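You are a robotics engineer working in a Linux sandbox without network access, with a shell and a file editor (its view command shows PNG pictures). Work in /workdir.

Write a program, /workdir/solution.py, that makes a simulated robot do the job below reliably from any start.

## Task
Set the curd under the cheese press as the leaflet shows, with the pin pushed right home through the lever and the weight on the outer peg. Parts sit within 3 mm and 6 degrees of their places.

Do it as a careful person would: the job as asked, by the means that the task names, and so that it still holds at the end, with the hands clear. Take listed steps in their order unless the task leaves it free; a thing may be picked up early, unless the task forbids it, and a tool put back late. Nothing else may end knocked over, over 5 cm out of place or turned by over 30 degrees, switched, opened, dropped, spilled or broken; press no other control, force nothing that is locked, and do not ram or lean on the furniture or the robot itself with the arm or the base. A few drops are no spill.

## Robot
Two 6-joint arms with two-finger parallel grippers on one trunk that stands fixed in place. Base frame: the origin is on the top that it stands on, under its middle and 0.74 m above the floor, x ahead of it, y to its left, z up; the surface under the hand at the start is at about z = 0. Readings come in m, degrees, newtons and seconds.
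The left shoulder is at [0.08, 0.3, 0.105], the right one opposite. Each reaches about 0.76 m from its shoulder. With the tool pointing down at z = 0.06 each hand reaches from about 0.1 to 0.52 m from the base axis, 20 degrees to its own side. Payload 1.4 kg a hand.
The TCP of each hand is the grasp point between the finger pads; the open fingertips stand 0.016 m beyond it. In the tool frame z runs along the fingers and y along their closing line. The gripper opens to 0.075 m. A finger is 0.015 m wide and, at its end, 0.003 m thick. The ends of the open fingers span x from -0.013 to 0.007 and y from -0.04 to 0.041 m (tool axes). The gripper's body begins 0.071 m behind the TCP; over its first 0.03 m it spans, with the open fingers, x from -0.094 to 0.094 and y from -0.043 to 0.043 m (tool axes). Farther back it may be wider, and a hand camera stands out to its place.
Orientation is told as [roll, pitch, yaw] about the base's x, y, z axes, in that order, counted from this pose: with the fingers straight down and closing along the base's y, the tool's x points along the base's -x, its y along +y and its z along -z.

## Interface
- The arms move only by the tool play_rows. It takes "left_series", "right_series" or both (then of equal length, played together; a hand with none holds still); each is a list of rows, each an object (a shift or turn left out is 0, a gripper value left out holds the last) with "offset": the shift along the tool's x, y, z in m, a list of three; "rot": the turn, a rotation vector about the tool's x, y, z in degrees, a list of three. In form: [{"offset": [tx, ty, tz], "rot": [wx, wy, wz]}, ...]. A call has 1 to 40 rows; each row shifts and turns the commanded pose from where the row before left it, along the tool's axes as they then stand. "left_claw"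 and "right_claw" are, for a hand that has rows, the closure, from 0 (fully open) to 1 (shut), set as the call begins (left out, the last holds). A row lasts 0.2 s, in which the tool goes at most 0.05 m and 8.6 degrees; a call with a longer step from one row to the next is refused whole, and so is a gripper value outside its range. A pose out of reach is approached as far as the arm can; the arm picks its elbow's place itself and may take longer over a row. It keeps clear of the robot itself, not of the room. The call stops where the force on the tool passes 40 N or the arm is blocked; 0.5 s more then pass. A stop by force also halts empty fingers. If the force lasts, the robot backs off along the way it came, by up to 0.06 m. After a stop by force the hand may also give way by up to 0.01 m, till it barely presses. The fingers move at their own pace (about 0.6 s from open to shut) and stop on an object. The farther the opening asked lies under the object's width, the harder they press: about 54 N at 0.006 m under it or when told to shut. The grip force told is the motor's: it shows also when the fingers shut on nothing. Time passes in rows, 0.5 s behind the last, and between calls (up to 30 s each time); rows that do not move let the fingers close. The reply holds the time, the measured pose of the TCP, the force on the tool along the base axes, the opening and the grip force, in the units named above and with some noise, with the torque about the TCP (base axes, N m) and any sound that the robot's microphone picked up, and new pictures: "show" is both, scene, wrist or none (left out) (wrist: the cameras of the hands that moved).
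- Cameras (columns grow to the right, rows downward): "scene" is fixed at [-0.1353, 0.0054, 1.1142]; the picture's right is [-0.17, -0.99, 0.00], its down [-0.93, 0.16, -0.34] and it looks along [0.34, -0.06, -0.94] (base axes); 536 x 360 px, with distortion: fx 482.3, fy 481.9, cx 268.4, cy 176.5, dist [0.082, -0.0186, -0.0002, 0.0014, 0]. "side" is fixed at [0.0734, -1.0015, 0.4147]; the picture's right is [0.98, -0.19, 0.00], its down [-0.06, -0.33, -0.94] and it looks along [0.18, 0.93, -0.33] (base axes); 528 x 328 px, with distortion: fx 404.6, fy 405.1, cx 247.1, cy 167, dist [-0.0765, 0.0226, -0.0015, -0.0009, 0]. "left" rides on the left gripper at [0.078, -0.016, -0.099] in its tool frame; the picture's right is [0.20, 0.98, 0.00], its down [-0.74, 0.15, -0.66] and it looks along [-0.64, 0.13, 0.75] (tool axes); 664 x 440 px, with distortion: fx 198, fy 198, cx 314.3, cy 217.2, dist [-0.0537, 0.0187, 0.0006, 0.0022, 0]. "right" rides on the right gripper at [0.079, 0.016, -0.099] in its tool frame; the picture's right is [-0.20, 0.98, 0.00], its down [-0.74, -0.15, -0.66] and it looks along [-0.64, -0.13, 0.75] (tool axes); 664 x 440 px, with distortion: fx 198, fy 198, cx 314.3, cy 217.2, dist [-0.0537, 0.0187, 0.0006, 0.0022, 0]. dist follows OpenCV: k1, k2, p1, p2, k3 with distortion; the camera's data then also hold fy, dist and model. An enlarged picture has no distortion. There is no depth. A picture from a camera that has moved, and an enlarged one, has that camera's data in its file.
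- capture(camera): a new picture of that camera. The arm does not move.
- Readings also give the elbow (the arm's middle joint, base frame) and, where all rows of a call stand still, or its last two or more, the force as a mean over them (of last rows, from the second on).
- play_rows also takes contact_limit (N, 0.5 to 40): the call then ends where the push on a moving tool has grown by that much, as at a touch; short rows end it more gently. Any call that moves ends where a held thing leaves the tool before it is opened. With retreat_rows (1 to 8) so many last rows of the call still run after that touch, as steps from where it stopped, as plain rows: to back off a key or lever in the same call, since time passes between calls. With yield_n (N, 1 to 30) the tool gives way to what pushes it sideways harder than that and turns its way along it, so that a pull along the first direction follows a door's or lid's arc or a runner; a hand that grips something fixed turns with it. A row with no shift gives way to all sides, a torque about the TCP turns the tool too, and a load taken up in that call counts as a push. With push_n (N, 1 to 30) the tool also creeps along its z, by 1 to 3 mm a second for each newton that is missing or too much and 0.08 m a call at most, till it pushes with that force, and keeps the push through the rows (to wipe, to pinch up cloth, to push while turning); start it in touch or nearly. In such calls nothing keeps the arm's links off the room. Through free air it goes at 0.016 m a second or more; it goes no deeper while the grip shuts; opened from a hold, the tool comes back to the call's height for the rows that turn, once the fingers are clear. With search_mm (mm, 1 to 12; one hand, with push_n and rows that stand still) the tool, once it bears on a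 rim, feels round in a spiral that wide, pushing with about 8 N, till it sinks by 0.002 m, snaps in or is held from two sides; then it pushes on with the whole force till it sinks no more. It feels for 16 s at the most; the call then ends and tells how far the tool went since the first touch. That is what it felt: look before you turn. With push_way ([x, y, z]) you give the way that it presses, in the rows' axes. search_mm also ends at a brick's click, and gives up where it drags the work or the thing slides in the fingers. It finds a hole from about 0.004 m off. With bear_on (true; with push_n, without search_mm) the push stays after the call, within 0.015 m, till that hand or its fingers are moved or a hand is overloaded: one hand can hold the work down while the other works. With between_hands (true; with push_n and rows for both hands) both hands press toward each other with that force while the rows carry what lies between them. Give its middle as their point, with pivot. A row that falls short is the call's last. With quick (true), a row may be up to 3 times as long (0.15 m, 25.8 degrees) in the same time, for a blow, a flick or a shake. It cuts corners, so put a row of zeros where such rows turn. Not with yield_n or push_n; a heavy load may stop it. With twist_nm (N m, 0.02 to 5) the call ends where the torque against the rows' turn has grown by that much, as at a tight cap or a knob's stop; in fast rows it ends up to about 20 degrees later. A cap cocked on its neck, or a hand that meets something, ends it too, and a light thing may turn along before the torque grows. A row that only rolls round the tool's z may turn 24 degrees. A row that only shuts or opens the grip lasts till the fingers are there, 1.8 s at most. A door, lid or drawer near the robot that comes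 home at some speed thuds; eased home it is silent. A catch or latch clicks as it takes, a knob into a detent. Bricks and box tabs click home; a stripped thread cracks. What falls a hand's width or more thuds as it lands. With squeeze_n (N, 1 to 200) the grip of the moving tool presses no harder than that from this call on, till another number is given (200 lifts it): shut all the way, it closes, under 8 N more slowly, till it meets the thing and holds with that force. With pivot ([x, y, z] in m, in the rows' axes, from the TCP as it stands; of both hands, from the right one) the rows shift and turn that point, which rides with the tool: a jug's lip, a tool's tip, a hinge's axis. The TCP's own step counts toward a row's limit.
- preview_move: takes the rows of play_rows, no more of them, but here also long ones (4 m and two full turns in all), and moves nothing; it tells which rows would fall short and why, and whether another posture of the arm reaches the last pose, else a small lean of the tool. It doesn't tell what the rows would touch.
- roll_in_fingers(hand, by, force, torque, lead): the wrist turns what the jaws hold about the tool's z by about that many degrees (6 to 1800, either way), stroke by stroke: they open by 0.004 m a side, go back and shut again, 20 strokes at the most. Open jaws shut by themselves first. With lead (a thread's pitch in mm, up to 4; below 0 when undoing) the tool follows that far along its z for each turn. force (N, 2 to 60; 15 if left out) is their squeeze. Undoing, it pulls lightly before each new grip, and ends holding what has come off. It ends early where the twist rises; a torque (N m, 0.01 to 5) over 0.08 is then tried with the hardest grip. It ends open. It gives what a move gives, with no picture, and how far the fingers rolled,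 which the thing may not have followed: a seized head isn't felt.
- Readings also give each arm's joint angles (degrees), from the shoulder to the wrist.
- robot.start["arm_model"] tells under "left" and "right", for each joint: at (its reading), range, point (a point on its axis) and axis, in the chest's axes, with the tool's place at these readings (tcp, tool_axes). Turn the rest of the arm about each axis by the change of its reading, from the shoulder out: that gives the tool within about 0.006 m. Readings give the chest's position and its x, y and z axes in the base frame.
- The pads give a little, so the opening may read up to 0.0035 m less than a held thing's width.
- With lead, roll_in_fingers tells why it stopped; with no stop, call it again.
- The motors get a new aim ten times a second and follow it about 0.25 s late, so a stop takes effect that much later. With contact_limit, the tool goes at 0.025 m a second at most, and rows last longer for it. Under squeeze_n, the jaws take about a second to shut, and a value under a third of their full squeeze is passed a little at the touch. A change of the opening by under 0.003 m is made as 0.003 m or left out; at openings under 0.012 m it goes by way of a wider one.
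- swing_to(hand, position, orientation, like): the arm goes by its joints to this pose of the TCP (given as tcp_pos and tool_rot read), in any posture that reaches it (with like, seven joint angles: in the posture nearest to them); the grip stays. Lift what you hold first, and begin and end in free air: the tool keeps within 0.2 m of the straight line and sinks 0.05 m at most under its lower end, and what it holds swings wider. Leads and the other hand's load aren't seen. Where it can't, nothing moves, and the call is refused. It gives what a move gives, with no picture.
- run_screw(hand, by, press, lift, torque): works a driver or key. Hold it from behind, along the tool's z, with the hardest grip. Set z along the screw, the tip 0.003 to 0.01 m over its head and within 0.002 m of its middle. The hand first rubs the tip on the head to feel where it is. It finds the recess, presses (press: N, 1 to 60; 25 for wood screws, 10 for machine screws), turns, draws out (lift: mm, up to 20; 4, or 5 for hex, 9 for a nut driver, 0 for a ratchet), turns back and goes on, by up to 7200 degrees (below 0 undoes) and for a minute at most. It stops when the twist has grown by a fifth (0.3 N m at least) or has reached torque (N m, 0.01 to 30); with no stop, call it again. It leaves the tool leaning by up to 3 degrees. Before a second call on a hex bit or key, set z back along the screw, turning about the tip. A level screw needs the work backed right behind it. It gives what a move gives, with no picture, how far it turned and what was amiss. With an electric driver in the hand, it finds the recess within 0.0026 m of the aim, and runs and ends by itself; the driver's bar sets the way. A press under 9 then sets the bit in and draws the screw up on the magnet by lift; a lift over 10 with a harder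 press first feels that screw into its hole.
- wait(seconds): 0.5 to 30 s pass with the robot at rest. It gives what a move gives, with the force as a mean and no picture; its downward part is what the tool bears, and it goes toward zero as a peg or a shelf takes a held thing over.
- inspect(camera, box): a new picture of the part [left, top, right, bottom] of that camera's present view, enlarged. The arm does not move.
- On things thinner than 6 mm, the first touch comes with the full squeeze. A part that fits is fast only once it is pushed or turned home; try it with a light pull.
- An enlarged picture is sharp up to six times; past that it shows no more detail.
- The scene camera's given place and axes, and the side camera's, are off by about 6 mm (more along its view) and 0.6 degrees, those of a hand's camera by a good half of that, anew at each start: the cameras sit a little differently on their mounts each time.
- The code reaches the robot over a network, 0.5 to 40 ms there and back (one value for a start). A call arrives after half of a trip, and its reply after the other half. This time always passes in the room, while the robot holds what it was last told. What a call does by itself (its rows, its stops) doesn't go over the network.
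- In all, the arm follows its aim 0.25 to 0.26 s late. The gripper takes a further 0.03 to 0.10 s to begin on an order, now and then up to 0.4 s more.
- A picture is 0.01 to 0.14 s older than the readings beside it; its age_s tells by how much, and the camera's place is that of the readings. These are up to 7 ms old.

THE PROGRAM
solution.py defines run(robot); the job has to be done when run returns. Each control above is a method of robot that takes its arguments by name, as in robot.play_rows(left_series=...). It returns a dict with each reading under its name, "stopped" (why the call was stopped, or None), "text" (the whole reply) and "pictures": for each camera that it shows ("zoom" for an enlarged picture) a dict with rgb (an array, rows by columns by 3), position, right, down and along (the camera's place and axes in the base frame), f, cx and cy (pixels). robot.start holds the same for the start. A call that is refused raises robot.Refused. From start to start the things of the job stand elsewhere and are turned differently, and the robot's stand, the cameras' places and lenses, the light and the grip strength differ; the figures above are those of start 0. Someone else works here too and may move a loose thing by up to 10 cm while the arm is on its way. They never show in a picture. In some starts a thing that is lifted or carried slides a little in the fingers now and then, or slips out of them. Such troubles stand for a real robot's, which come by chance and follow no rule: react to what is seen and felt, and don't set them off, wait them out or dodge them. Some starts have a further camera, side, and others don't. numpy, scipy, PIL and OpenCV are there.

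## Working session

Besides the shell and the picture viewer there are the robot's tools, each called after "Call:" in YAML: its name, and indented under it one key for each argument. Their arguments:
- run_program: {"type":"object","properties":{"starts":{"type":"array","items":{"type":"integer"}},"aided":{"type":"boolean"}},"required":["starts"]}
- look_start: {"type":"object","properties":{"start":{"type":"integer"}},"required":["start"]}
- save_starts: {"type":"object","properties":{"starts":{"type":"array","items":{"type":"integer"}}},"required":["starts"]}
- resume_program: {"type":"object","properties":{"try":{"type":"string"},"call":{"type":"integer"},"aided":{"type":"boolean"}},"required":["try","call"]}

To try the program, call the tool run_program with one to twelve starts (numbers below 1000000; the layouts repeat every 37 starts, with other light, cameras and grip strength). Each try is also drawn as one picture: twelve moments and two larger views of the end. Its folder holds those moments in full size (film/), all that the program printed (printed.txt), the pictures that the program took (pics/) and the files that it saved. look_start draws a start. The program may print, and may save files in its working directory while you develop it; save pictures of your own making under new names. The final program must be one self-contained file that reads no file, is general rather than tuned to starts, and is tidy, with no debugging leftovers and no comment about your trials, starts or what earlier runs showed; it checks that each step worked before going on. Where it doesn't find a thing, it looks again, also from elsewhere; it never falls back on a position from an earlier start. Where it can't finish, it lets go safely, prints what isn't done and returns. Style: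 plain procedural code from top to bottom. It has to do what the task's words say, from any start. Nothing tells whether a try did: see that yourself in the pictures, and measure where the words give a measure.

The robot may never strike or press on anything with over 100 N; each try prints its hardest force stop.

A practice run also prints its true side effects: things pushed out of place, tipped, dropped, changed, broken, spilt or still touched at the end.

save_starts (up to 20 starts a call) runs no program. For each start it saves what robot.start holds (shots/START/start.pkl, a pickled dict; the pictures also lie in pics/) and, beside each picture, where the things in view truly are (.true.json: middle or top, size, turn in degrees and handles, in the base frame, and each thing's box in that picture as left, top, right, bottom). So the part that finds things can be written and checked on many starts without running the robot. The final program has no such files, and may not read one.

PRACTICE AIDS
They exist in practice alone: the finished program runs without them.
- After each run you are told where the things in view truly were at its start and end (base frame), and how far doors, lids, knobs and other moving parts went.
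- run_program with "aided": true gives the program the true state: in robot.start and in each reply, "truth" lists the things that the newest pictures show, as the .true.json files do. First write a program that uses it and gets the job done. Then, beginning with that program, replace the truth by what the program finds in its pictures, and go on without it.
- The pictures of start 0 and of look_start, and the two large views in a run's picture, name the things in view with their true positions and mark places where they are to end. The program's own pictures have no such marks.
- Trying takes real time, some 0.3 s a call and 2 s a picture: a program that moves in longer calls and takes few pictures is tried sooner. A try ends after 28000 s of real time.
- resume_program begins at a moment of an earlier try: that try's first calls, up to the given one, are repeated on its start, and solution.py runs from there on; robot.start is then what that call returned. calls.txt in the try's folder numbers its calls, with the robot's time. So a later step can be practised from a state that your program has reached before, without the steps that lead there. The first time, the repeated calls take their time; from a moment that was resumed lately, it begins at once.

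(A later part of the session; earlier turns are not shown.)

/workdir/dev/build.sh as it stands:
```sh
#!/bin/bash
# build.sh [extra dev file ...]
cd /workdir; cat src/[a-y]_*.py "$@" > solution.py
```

Call:
run_program:
  starts: [149,152,155,158,161,164,167,170,173,176,178,174]
  aided: true

```text
start 149: the program ran to its end; ended at 539 s after 441 calls; force stops 0; side effects: none; picture: runs/051_start149/film.png
truly, at the start (base frame, m): whey dish middle [0.131, 0.133, 0.011], turned 6.0 degrees; cheese mould middle [0.154, -0.115, 0.035], turned -61.0 degrees; cheese curd middle [0.209, 0.368, 0.029], turned -110.0 degrees; wooden follower middle [0.158, -0.308, 0.018], turned 152.0 degrees; push rod middle [0.172, -0.003, 0.022], turned 17.0 degrees; press lever middle [0.461, -0.301, 0.035], turned -83.0 degrees; pivot pin middle [0.327, -0.314, 0.01], turned -24.0 degrees; iron weight middle [0.359, -0.448, 0.023], turned 143.0 degrees; lever rest middle [0.461, -0.304, 0.007], turned -83.0 degrees; pin rest middle [0.35, -0.225, 0.014], turned -90.0 degrees; rod rest middle [0.255, -0.315, 0.01], turned -90.0 degrees; curd slate middle [0.262, 0.363, 0.004], turned -90.0 degrees; ripening cheese middle [0.65, -0.365, 0.034], turned -90.0 degrees; ripening cheese middle [0.65, -0.44, 0.034], turned -90.0 degrees; ripening slats middle [0.65, -0.44, 0.007], turned -90.0 degrees; leaflet middle [0.612, 0.062, 0.133], turned -87.0 degrees
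truly, at the end (base frame, m): whey dish middle [0.3, 0.015, 0.031], turned -14.0 degrees; cheese mould middle [0.3, 0.016, 0.059], turned 103.0 degrees; cheese curd middle [0.302, 0.016, 0.048], turned 34.0 degrees; wooden follower middle [0.299, 0.015, 0.09], turned 165.0 degrees; push rod middle [0.3, 0.015, 0.116], turned -13.0 degrees; press lever middle [0.3, -0.003, 0.158], turned -90.0 degrees; pivot pin middle [0.292, 0.105, 0.15], turned -90.0 degrees; iron weight middle [0.3, -0.106, 0.182], turned -145.0 degrees
Trouble: the curd is not in the fingers as it should be
The curd is under the press.

start 152: the program ran to its end; ended at 816 s after 500 calls; force stops 0; side effects: none; picture: runs/051_start152/film.png
truly, at the start (base frame, m): whey dish middle [0.434, -0.104, 0.011], turned -94.0 degrees; cheese mould middle [0.384, 0.162, 0.035], turned -169.0 degrees; cheese curd middle [0.303, 0.336, 0.024], turned 34.0 degrees; wooden follower middle [0.333, -0.422, 0.018], turned -57.0 degrees; push rod middle [0.568, -0.278, 0.022], turned 160.0 degrees; press lever middle [0.45, -0.419, 0.035], turned -97.0 degrees; pivot pin middle [0.365, -0.261, 0.01], turned 57.0 degrees; iron weight middle [0.208, -0.301, 0.023], turned 106.0 degrees; pin rest middle [0.35, -0.325, 0.014], turned -90.0 degrees; lever rest middle [0.45, -0.421, 0.007], turned -97.0 degrees; curd slate middle [0.275, 0.245, 0.004], turned -90.0 degrees; rod rest middle [0.255, -0.415, 0.01], turned -90.0 degrees; ripening cheese middle [0.65, -0.465, 0.034], turned -90.0 degrees; ripening cheese middle [0.65, -0.54, 0.034], turned -90.0 degrees; leaflet middle [0.647, 0.026, 0.133], turned -89.0 degrees; ripening slats middle [0.65, -0.54, 0.007], turned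 -90.0 degrees
truly, at the end (base frame, m): whey dish middle [0.3, -0.085, 0.031], turned -40.0 degrees; cheese mould middle [0.301, -0.085, 0.059], turned 163.0 degrees; cheese curd middle [0.302, -0.086, 0.048], turned -11.0 degrees; wooden follower middle [0.301, -0.084, 0.09], turned 37.0 degrees; push rod middle [0.3, -0.084, 0.116], turned -155.0 degrees; press lever middle [0.3, -0.103, 0.158], turned -90.0 degrees; pivot pin middle [0.292, 0.005, 0.15], turned -90.0 degrees; iron weight middle [0.3, -0.205, 0.182], turned 60.0 degrees
Trouble: the rod is not where it was
The curd is under the press.

start 155: the program ran to its end; ended at 598 s after 458 calls; force stops 0; side effects: none; picture: runs/051_start155/film.png
truly, at the start (base frame, m): whey dish middle [0.317, 0.12, 0.011], turned 165.0 degrees; cheese mould middle [0.147, -0.109, 0.035], turned -109.0 degrees; cheese curd middle [0.283, 0.307, 0.028], turned -4.0 degrees; wooden follower middle [0.262, -0.285, 0.018], turned -95.0 degrees; push rod middle [0.15, -0.243, 0.022], turned -91.0 degrees; press lever middle [0.544, -0.438, 0.021], turned -76.0 degrees; pivot pin middle [0.336, -0.377, 0.01], turned -83.0 degrees; iron weight middle [0.258, -0.499, 0.023], turned 30.0 degrees; pin rest middle [0.35, -0.325, 0.014], turned -90.0 degrees; curd slate middle [0.337, 0.283, 0.004], turned -101.0 degrees; lever rest middle [0.445, -0.4, 0.007], turned -90.0 degrees; rod rest middle [0.255, -0.415, 0.01], turned -90.0 degrees; leaflet middle [0.514, 0.059, 0.133], turned -88.0 degrees; ripening cheese middle [0.65, -0.465, 0.034], turned -90.0 degrees; ripening cheese middle [0.65, -0.54, 0.034], turned -90.0 degrees; ripening slats middle [0.65, -0.54, 0.007], turned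 -90.0 degrees
truly, at the end (base frame, m): whey dish middle [0.3, -0.085, 0.031], turned -145.0 degrees; cheese mould middle [0.3, -0.085, 0.059], turned -140.0 degrees; cheese curd middle [0.299, -0.085, 0.048], turned -47.0 degrees; wooden follower middle [0.3, -0.084, 0.09], turned -5.0 degrees; push rod middle [0.299, -0.084, 0.116], turned 104.0 degrees; press lever middle [0.3, -0.103, 0.158], turned -90.0 degrees; pivot pin middle [0.292, 0.005, 0.15], turned -90.0 degrees; iron weight middle [0.3, -0.206, 0.182], turned 105.0 degrees
Trouble: stopped in row 6 (left hand): the held thing left the tool; the commanded pose is now the measured one
The curd is under the press.

start 158: the program ran to its end; ended at 508 s after 416 calls; force stops 0; side effects: none; picture: runs/051_start158/film.png
truly, at the start (base frame, m): whey dish middle [0.386, 0.235, 0.011], turned -48.0 degrees; cheese mould middle [0.201, 0.292, 0.035], turned 176.0 degrees; cheese curd middle [0.139, 0.162, 0.024], turned 64.0 degrees; wooden follower middle [0.274, -0.394, 0.018], turned 128.0 degrees; push rod middle [0.464, -0.233, 0.022], turned -162.0 degrees; press lever middle [0.389, -0.268, 0.035], turned -92.0 degrees; pivot pin middle [0.359, -0.056, 0.01], turned -31.0 degrees; iron weight middle [0.292, -0.246, 0.023], turned 28.0 degrees; lever rest middle [0.389, -0.271, 0.007], turned -92.0 degrees; pin rest middle [0.3, -0.175, 0.014], turned -90.0 degrees; ripening cheese middle [0.6, -0.315, 0.034], turned -90.0 degrees; rod rest middle [0.205, -0.265, 0.01], turned -90.0 degrees; curd slate middle [0.225, 0.395, 0.004], turned -90.0 degrees; ripening cheese middle [0.6, -0.39, 0.034], turned -90.0 degrees; ripening slats middle [0.6, -0.39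, 0.007], turned -90.0 degrees; leaflet middle [0.575, 0.093, 0.133], turned -90.0 degrees
truly, at the end (base frame, m): whey dish middle [0.251, 0.066, 0.031], turned -112.0 degrees; cheese mould middle [0.25, 0.066, 0.059], turned -80.0 degrees; cheese curd middle [0.251, 0.064, 0.048], turned 33.0 degrees; wooden follower middle [0.249, 0.065, 0.09], turned -144.0 degrees; push rod middle [0.249, 0.065, 0.116], turned -103.0 degrees; press lever middle [0.25, 0.047, 0.158], turned -90.0 degrees; pivot pin middle [0.243, 0.155, 0.15], turned -90.0 degrees; iron weight middle [0.25, -0.057, 0.182], turned 43.0 degrees
The curd is under the press.

start 161: the program ran to its end; ended at 546 s after 437 calls; force stops 0; side effects: none; picture: runs/051_start161/film.png
truly, at the start (base frame, m): whey dish middle [0.446, 0.027, 0.011], turned 176.0 degrees; cheese mould middle [0.406, 0.275, 0.035], turned -100.0 degrees; cheese curd middle [0.185, 0.378, 0.031], turned -175.0 degrees; wooden follower middle [0.164, -0.063, 0.018], turned 115.0 degrees; push rod middle [0.149, -0.181, 0.022], turned -27.0 degrees; press lever middle [0.468, -0.246, 0.035], turned -92.0 degrees; pivot pin middle [0.369, -0.171, 0.01], turned -89.0 degrees; iron weight middle [0.235, -0.247, 0.023], turned -91.0 degrees; pin rest middle [0.35, -0.225, 0.014], turned -90.0 degrees; lever rest middle [0.468, -0.249, 0.007], turned -92.0 degrees; rod rest middle [0.255, -0.315, 0.01], turned -90.0 degrees; curd slate middle [0.221, 0.371, 0.004], turned -84.0 degrees; ripening cheese middle [0.65, -0.365, 0.034], turned -90.0 degrees; leaflet middle [0.633, 0.108, 0.133], turned -92.0 degrees; ripening cheese middle [0.65, -0.44, 0.034], turned -90.0 degrees;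 ripening slats middle [0.65, -0.44, 0.007], turned -90.0 degrees
truly, at the end (base frame, m): whey dish middle [0.301, 0.015, 0.031], turned -134.0 degrees; cheese mould middle [0.301, 0.015, 0.059], turned 2.0 degrees; cheese curd middle [0.302, 0.014, 0.048], turned 153.0 degrees; wooden follower middle [0.3, 0.016, 0.09], turned 129.0 degrees; push rod middle [0.3, 0.015, 0.116], turned 18.0 degrees; press lever middle [0.3, -0.003, 0.158], turned -90.0 degrees; pivot pin middle [0.292, 0.105, 0.15], turned -90.0 degrees; iron weight middle [0.3, -0.106, 0.182], turned -122.0 degrees
The curd is under the press.

start 164: the program ran to its end; ended at 583 s after 465 calls; force stops 0; side effects: none; picture: runs/051_start164/film.png
truly, at the start (base frame, m): whey dish middle [0.416, 0.334, 0.011], turned -86.0 degrees; cheese mould middle [0.229, 0.257, 0.035], turned -170.0 degrees; cheese curd middle [0.094, 0.066, 0.024], turned 26.0 degrees; wooden follower middle [0.17, -0.055, 0.018], turned -48.0 degrees; push rod middle [0.406, -0.371, 0.022], turned 84.0 degrees; press lever middle [0.497, -0.121, 0.021], turned 102.0 degrees; pivot pin middle [0.381, -0.135, 0.01], turned -102.0 degrees; iron weight middle [0.353, -0.267, 0.023], turned -119.0 degrees; lever rest middle [0.474, -0.23, 0.007], turned -86.0 degrees; rod rest middle [0.255, -0.265, 0.01], turned -90.0 degrees; pin rest middle [0.338, -0.158, 0.014], turned -112.0 degrees; curd slate middle [0.275, 0.395, 0.004], turned -90.0 degrees; ripening cheese middle [0.65, -0.315, 0.034], turned -90.0 degrees; ripening cheese middle [0.65, -0.39, 0.034], turned -90.0 degrees; ripening slats middle [0.65, -0.39, 0.007], turned -90.0 degrees; leaflet middle [0.652, 0.128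, 0.133], turned -89.0 degrees
truly, at the end (base frame, m): whey dish middle [0.3, 0.066, 0.031], turned -132.0 degrees; cheese mould middle [0.299, 0.066, 0.059], turned 115.0 degrees; cheese curd middle [0.299, 0.068, 0.048], turned 136.0 degrees; wooden follower middle [0.299, 0.066, 0.09], turned 43.0 degrees; push rod middle [0.299, 0.066, 0.116], turned 159.0 degrees; press lever middle [0.301, 0.047, 0.158], turned -90.0 degrees; pivot pin middle [0.292, 0.155, 0.15], turned -89.0 degrees; iron weight middle [0.3, -0.056, 0.182], turned -89.0 degrees
The curd is under the press.

start 167: the program ran to its end; ended at 611 s after 442 calls; force stops 0; side effects: none; picture: runs/051_start167/film.png
truly, at the start (base frame, m): whey dish middle [0.411, 0.295, 0.011], turned -116.0 degrees; cheese mould middle [0.152, 0.078, 0.035], turned 115.0 degrees; cheese curd middle [0.176, 0.239, 0.024], turned 80.0 degrees; wooden follower middle [0.472, 0.069, 0.018], turned 92.0 degrees; push rod middle [0.398, -0.104, 0.022], turned -37.0 degrees; press lever middle [0.426, -0.346, 0.031], turned -108.0 degrees; pivot pin middle [0.464, -0.098, 0.01], turned 14.0 degrees; iron weight middle [0.234, -0.183, 0.023], turned -7.0 degrees; lever rest middle [0.399, -0.305, 0.007], turned -97.0 degrees; pin rest middle [0.35, -0.175, 0.014], turned -90.0 degrees; rod rest middle [0.255, -0.265, 0.01], turned -90.0 degrees; curd slate middle [0.275, 0.395, 0.004], turned -90.0 degrees; ripening cheese middle [0.65, -0.315, 0.034], turned -90.0 degrees; ripening cheese middle [0.65, -0.39, 0.034], turned -90.0 degrees; ripening slats middle [0.65, -0.39, 0.007], turned -90.0 degrees; ripening cheese middle [0.65, -0.465, 0.034], turned -90.0 degrees
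truly, at the end (base frame, m): whey dish middle [0.3, 0.066, 0.031], turned -166.0 degrees; cheese mould middle [0.301, 0.066, 0.059], turned 129.0 degrees; cheese curd middle [0.299, 0.065, 0.048], turned 110.0 degrees; wooden follower middle [0.3, 0.065, 0.09], turned 167.0 degrees; push rod middle [0.3, 0.065, 0.116], turned -86.0 degrees; press lever middle [0.3, 0.047, 0.158], turned -90.0 degrees; pivot pin middle [0.292, 0.155, 0.15], turned -90.0 degrees; iron weight middle [0.301, -0.056, 0.182], turned -37.0 degrees
Trouble: the rod is not where it was
Trouble: the rod is not where it was
The curd is under the press.

start 170: the program ran to its end; ended at 632 s after 545 calls; force stops 0; side effects: none; picture: runs/051_start170/film.png
truly, at the start (base frame, m): whey dish middle [0.417, 0.623, 0.011], turned 7.0 degrees; cheese mould middle [0.442, 0.25, 0.035], turned -27.0 degrees; cheese curd middle [0.078, 0.482, 0.024], turned 98.0 degrees; wooden follower middle [0.167, 0.14, 0.018], turned -97.0 degrees; push rod middle [0.179, 0.059, 0.022], turned 30.0 degrees; press lever middle [0.554, 0.001, 0.021], turned -72.0 degrees; pivot pin middle [0.292, 0.141, 0.01], turned 63.0 degrees; iron weight middle [0.331, -0.063, 0.023], turned -115.0 degrees; pin rest middle [0.35, 0.075, 0.014], turned -90.0 degrees; leaflet middle [0.611, 0.451, 0.133], turned -87.0 degrees; ripening cheese middle [0.655, -0.235, 0.034], turned -93.0 degrees; ripening cheese middle [0.659, -0.16, 0.034], turned -93.0 degrees; ripening slats middle [0.659, -0.16, 0.007], turned -93.0 degrees; lever rest middle [0.445, 0.0, 0.007], turned -90.0 degrees; rod rest middle [0.255, -0.015, 0.01], turned -90.0 degrees; ripening cheese middle [0.663, -0.085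, 0.034], turned -93.0 degrees
truly, at the end (base frame, m): whey dish middle [0.3, 0.317, 0.031], turned 45.0 degrees; cheese mould middle [0.301, 0.316, 0.059], turned 46.0 degrees; cheese curd middle [0.3, 0.315, 0.048], turned 98.0 degrees; wooden follower middle [0.3, 0.316, 0.09], turned -51.0 degrees; push rod middle [0.3, 0.316, 0.116], turned 105.0 degrees; press lever middle [0.3, 0.297, 0.158], turned -90.0 degrees; pivot pin middle [0.292, 0.405, 0.15], turned -90.0 degrees; iron weight middle [0.301, 0.194, 0.182], turned -86.0 degrees
Trouble: the lever does not sit right
The curd is under the press.

start 173: the program ran to its end; ended at 633 s after 464 calls; force stops 0; side effects: none; picture: runs/051_start173/film.png
truly, at the start (base frame, m): whey dish middle [0.137, 0.126, 0.011], turned -113.0 degrees; cheese mould middle [0.449, 0.046, 0.035], turned 61.0 degrees; cheese curd middle [0.409, 0.266, 0.028], turned 179.0 degrees; wooden follower middle [0.204, -0.169, 0.018], turned 10.0 degrees; push rod middle [0.339, -0.21, 0.022], turned -144.0 degrees; press lever middle [0.499, -0.367, 0.014], turned -120.0 degrees; pivot pin middle [0.395, -0.134, 0.01], turned -1.0 degrees; iron weight middle [0.363, -0.406, 0.023], turned 176.0 degrees; lever rest middle [0.436, -0.302, 0.007], turned -89.0 degrees; curd slate middle [0.4, 0.204, 0.004], turned -125.0 degrees; pin rest middle [0.45, -0.161, 0.014], turned -120.0 degrees; rod rest middle [0.255, -0.315, 0.01], turned -90.0 degrees; ripening cheese middle [0.65, -0.365, 0.034], turned -90.0 degrees; ripening cheese middle [0.65, -0.44, 0.034], turned -90.0 degrees; ripening slats middle [0.65, -0.44, 0.007], turned -90.0 degrees; leaflet middle [0.637, 0.073, 0.133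], turned -95.0 degrees
truly, at the end (base frame, m): whey dish middle [0.301, 0.016, 0.031], turned -113.0 degrees; cheese mould middle [0.3, 0.016, 0.059], turned 105.0 degrees; cheese curd middle [0.3, 0.015, 0.048], turned 147.0 degrees; wooden follower middle [0.3, 0.015, 0.09], turned 6.0 degrees; push rod middle [0.3, 0.015, 0.116], turned 145.0 degrees; press lever middle [0.301, -0.003, 0.158], turned -90.0 degrees; pivot pin middle [0.292, 0.105, 0.15], turned -89.0 degrees; iron weight middle [0.3, -0.106, 0.183], turned -120.0 degrees
Trouble: the fingers did not close on the rod as they should
Trouble: the rod is not where it was
The curd is under the press.

start 176: the program ran to its end; ended at 534 s after 425 calls; force stops 0; side effects: none; picture: runs/051_start176/film.png
truly, at the start (base frame, m): whey dish middle [0.427, 0.168, 0.011], turned 39.0 degrees; cheese mould middle [0.24, 0.224, 0.035], turned 23.0 degrees; cheese curd middle [0.058, 0.143, 0.024], turned -53.0 degrees; wooden follower middle [0.479, -0.164, 0.018], turned -81.0 degrees; push rod middle [0.172, -0.111, 0.022], turned 142.0 degrees; press lever middle [0.516, -0.343, 0.014], turned -75.0 degrees; pivot pin middle [0.329, -0.165, 0.01], turned -135.0 degrees; iron weight middle [0.337, -0.338, 0.023], turned -93.0 degrees; pin rest middle [0.35, -0.225, 0.014], turned -90.0 degrees; lever rest middle [0.449, -0.368, 0.007], turned -60.0 degrees; curd slate middle [0.275, 0.345, 0.004], turned -90.0 degrees; rod rest middle [0.255, -0.315, 0.01], turned -90.0 degrees; ripening cheese middle [0.65, -0.365, 0.034], turned -90.0 degrees; ripening cheese middle [0.65, -0.44, 0.034], turned -90.0 degrees; ripening slats middle [0.65, -0.44, 0.007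], turned -90.0 degrees; ripening cheese middle [0.65, -0.515, 0.034], turned -90.0 degrees
truly, at the end (base frame, m): whey dish middle [0.3, 0.016, 0.031], turned -64.0 degrees; cheese mould middle [0.3, 0.016, 0.059], turned 9.0 degrees; cheese curd middle [0.3, 0.014, 0.048], turned -171.0 degrees; wooden follower middle [0.3, 0.016, 0.09], turned -21.0 degrees; push rod middle [0.299, 0.015, 0.116], turned 157.0 degrees; press lever middle [0.3, -0.003, 0.158], turned -90.0 degrees; pivot pin middle [0.292, 0.105, 0.15], turned 90.0 degrees; iron weight middle [0.3, -0.106, 0.182], turned -47.0 degrees
The curd is under the press.

start 178: the program ran to its end; ended at 496 s after 412 calls; force stops 0; side effects: none; picture: runs/051_start178/film.png
truly, at the start (base frame, m): whey dish middle [0.41, 0.258, 0.011], turned -169.0 degrees; cheese mould middle [0.427, 0.033, 0.035], turned -5.0 degrees; cheese curd middle [0.15, 0.141, 0.024], turned -166.0 degrees; wooden follower middle [0.134, -0.008, 0.018], turned 133.0 degrees; push rod middle [0.193, -0.098, 0.022], turned -44.0 degrees; press lever middle [0.438, -0.347, 0.035], turned -90.0 degrees; pivot pin middle [0.248, -0.199, 0.01], turned -122.0 degrees; iron weight middle [0.344, -0.341, 0.023], turned -13.0 degrees; lever rest middle [0.438, -0.349, 0.007], turned -90.0 degrees; curd slate middle [0.275, 0.345, 0.004], turned -90.0 degrees; pin rest middle [0.292, -0.221, 0.014], turned -78.0 degrees; rod rest middle [0.255, -0.315, 0.01], turned -90.0 degrees; ripening cheese middle [0.65, -0.365, 0.034], turned -90.0 degrees; ripening cheese middle [0.65, -0.44, 0.034], turned -90.0 degrees; ripening slats middle [0.65, -0.44, 0.007], turned -90.0 degrees; ripening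 cheese middle [0.65, -0.515, 0.034], turned -90.0 degrees
truly, at the end (base frame, m): whey dish middle [0.3, 0.015, 0.031], turned 145.0 degrees; cheese mould middle [0.301, 0.015, 0.059], turned -20.0 degrees; cheese curd middle [0.3, 0.015, 0.048], turned 164.0 degrees; wooden follower middle [0.3, 0.015, 0.09], turned 132.0 degrees; push rod middle [0.299, 0.015, 0.116], turned -74.0 degrees; press lever middle [0.3, -0.003, 0.158], turned -90.0 degrees; pivot pin middle [0.292, 0.105, 0.15], turned -89.0 degrees; iron weight middle [0.3, -0.106, 0.182], turned 47.0 degrees
The curd is under the press.

start 174: the program ran to its end; ended at 556 s after 435 calls; force stops 0; side effects: none; picture: runs/051_start174/film.png
truly, at the start (base frame, m): whey dish middle [0.421, 0.019, 0.011], turned 4.0 degrees; cheese mould middle [0.203, 0.015, 0.035], turned -81.0 degrees; cheese curd middle [0.229, 0.165, 0.028], turned -8.0 degrees; push rod middle [0.264, -0.349, 0.022], turned -150.0 degrees; press lever middle [0.446, -0.283, 0.021], turned 96.0 degrees; pivot pin middle [0.371, -0.343, 0.01], turned 114.0 degrees; iron weight middle [0.341, -0.515, 0.023], turned -164.0 degrees; pin rest middle [0.35, -0.425, 0.014], turned -90.0 degrees; curd slate middle [0.29, 0.167, 0.004], turned -106.0 degrees; lever rest middle [0.445, -0.5, 0.007], turned -90.0 degrees; rod rest middle [0.255, -0.515, 0.01], turned -90.0 degrees; leaflet middle [0.627, -0.055, 0.133], turned -84.0 degrees; ripening cheese middle [0.65, -0.565, 0.034], turned -90.0 degrees; ripening cheese middle [0.65, -0.64, 0.034], turned -90.0 degrees; ripening slats middle [0.65, -0.64, 0.007], turned -90.0 degrees
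truly, at the end (base frame, m): whey dish middle [0.3, -0.185, 0.031], turned 32.0 degrees; cheese mould middle [0.3, -0.184, 0.059], turned -67.0 degrees; cheese curd middle [0.299, -0.185, 0.048], turned 2.0 degrees; wooden follower middle [0.3, -0.184, 0.09], turned -57.0 degrees; push rod middle [0.3, -0.184, 0.116], turned -135.0 degrees; press lever middle [0.3, -0.203, 0.158], turned -90.0 degrees; pivot pin middle [0.292, -0.095, 0.15], turned -90.0 degrees; iron weight middle [0.3, -0.306, 0.182], turned -135.0 degrees
The curd is under the press.
```

```bash
cd /workdir; ls; wc -l src/*; cat dev/final.sh dev/go.sh dev/lg.sh; ls runs | tail -15
```

```text
dev
pics
runs
shots
solution.py
src
start0
   151 src/a_core.py
   286 src/b_shapes.py
   172 src/c_vision.py
   142 src/d_arms.py
   208 src/e_motion.py
   239 src/f_search.py
   112 src/g_survey.py
   310 src/h_hand.py
   269 src/i_plan.py
   401 src/j_steps.py
    30 src/y_debug.py
  2320 total
#!/bin/bash
# the tidy build
cd /workdir; python - <<'P'
import glob,re
t=''.join(open(f).read() for f in sorted(glob.glob('src/[a-x]_*.py')))
t=''.join(l for l in t.splitlines(True) if not l.rstrip().endswith('#dbg'))
t=t.replace('set_up(robot) if not RESUME else resume(robot)','set_up(robot)')
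t=re.sub(r'\n{4,}','\n\n\n',t).rstrip()+'\n'
open('solution.py','w').write(t)
P
wc solution.py; grep -n "dbg\|RESUME\|say(\|snap(\|UNITS\|open(\|pickle" solution.py
#!/bin/bash
# go.sh [resume pattern]
cd /workdir; dev/build.sh; echo "RESUME='$1'" >> solution.py; python -c "import ast;ast.parse(open('solution.py').read())"; python -m pyflakes solution.py 2>/dev/null
#!/bin/bash
# lg.sh START from-pattern nlines [extra exclude]
d=$(ls -d /workdir/runs/*_start$1 | tail -1); grep -v "misfit\|^calibrate\|^press\|^checkpoint${4:+\\|$4}" $d/log.txt | sed -n "/$2/,\$p" | tr -s ' ' | tr '\n' '|' | sed 's/|\[v\([0-9]*\)_[a-z_ ]*\]/ v\1/g' | tr '|' '\n' | cut -c1-150 | head -${3:-60}
050_start175
050_start177
050_start179
051_start149
051_start152
051_start155
051_start158
051_start161
051_start164
051_start167
051_start170
051_start173
051_start174
051_start176
051_start178
```

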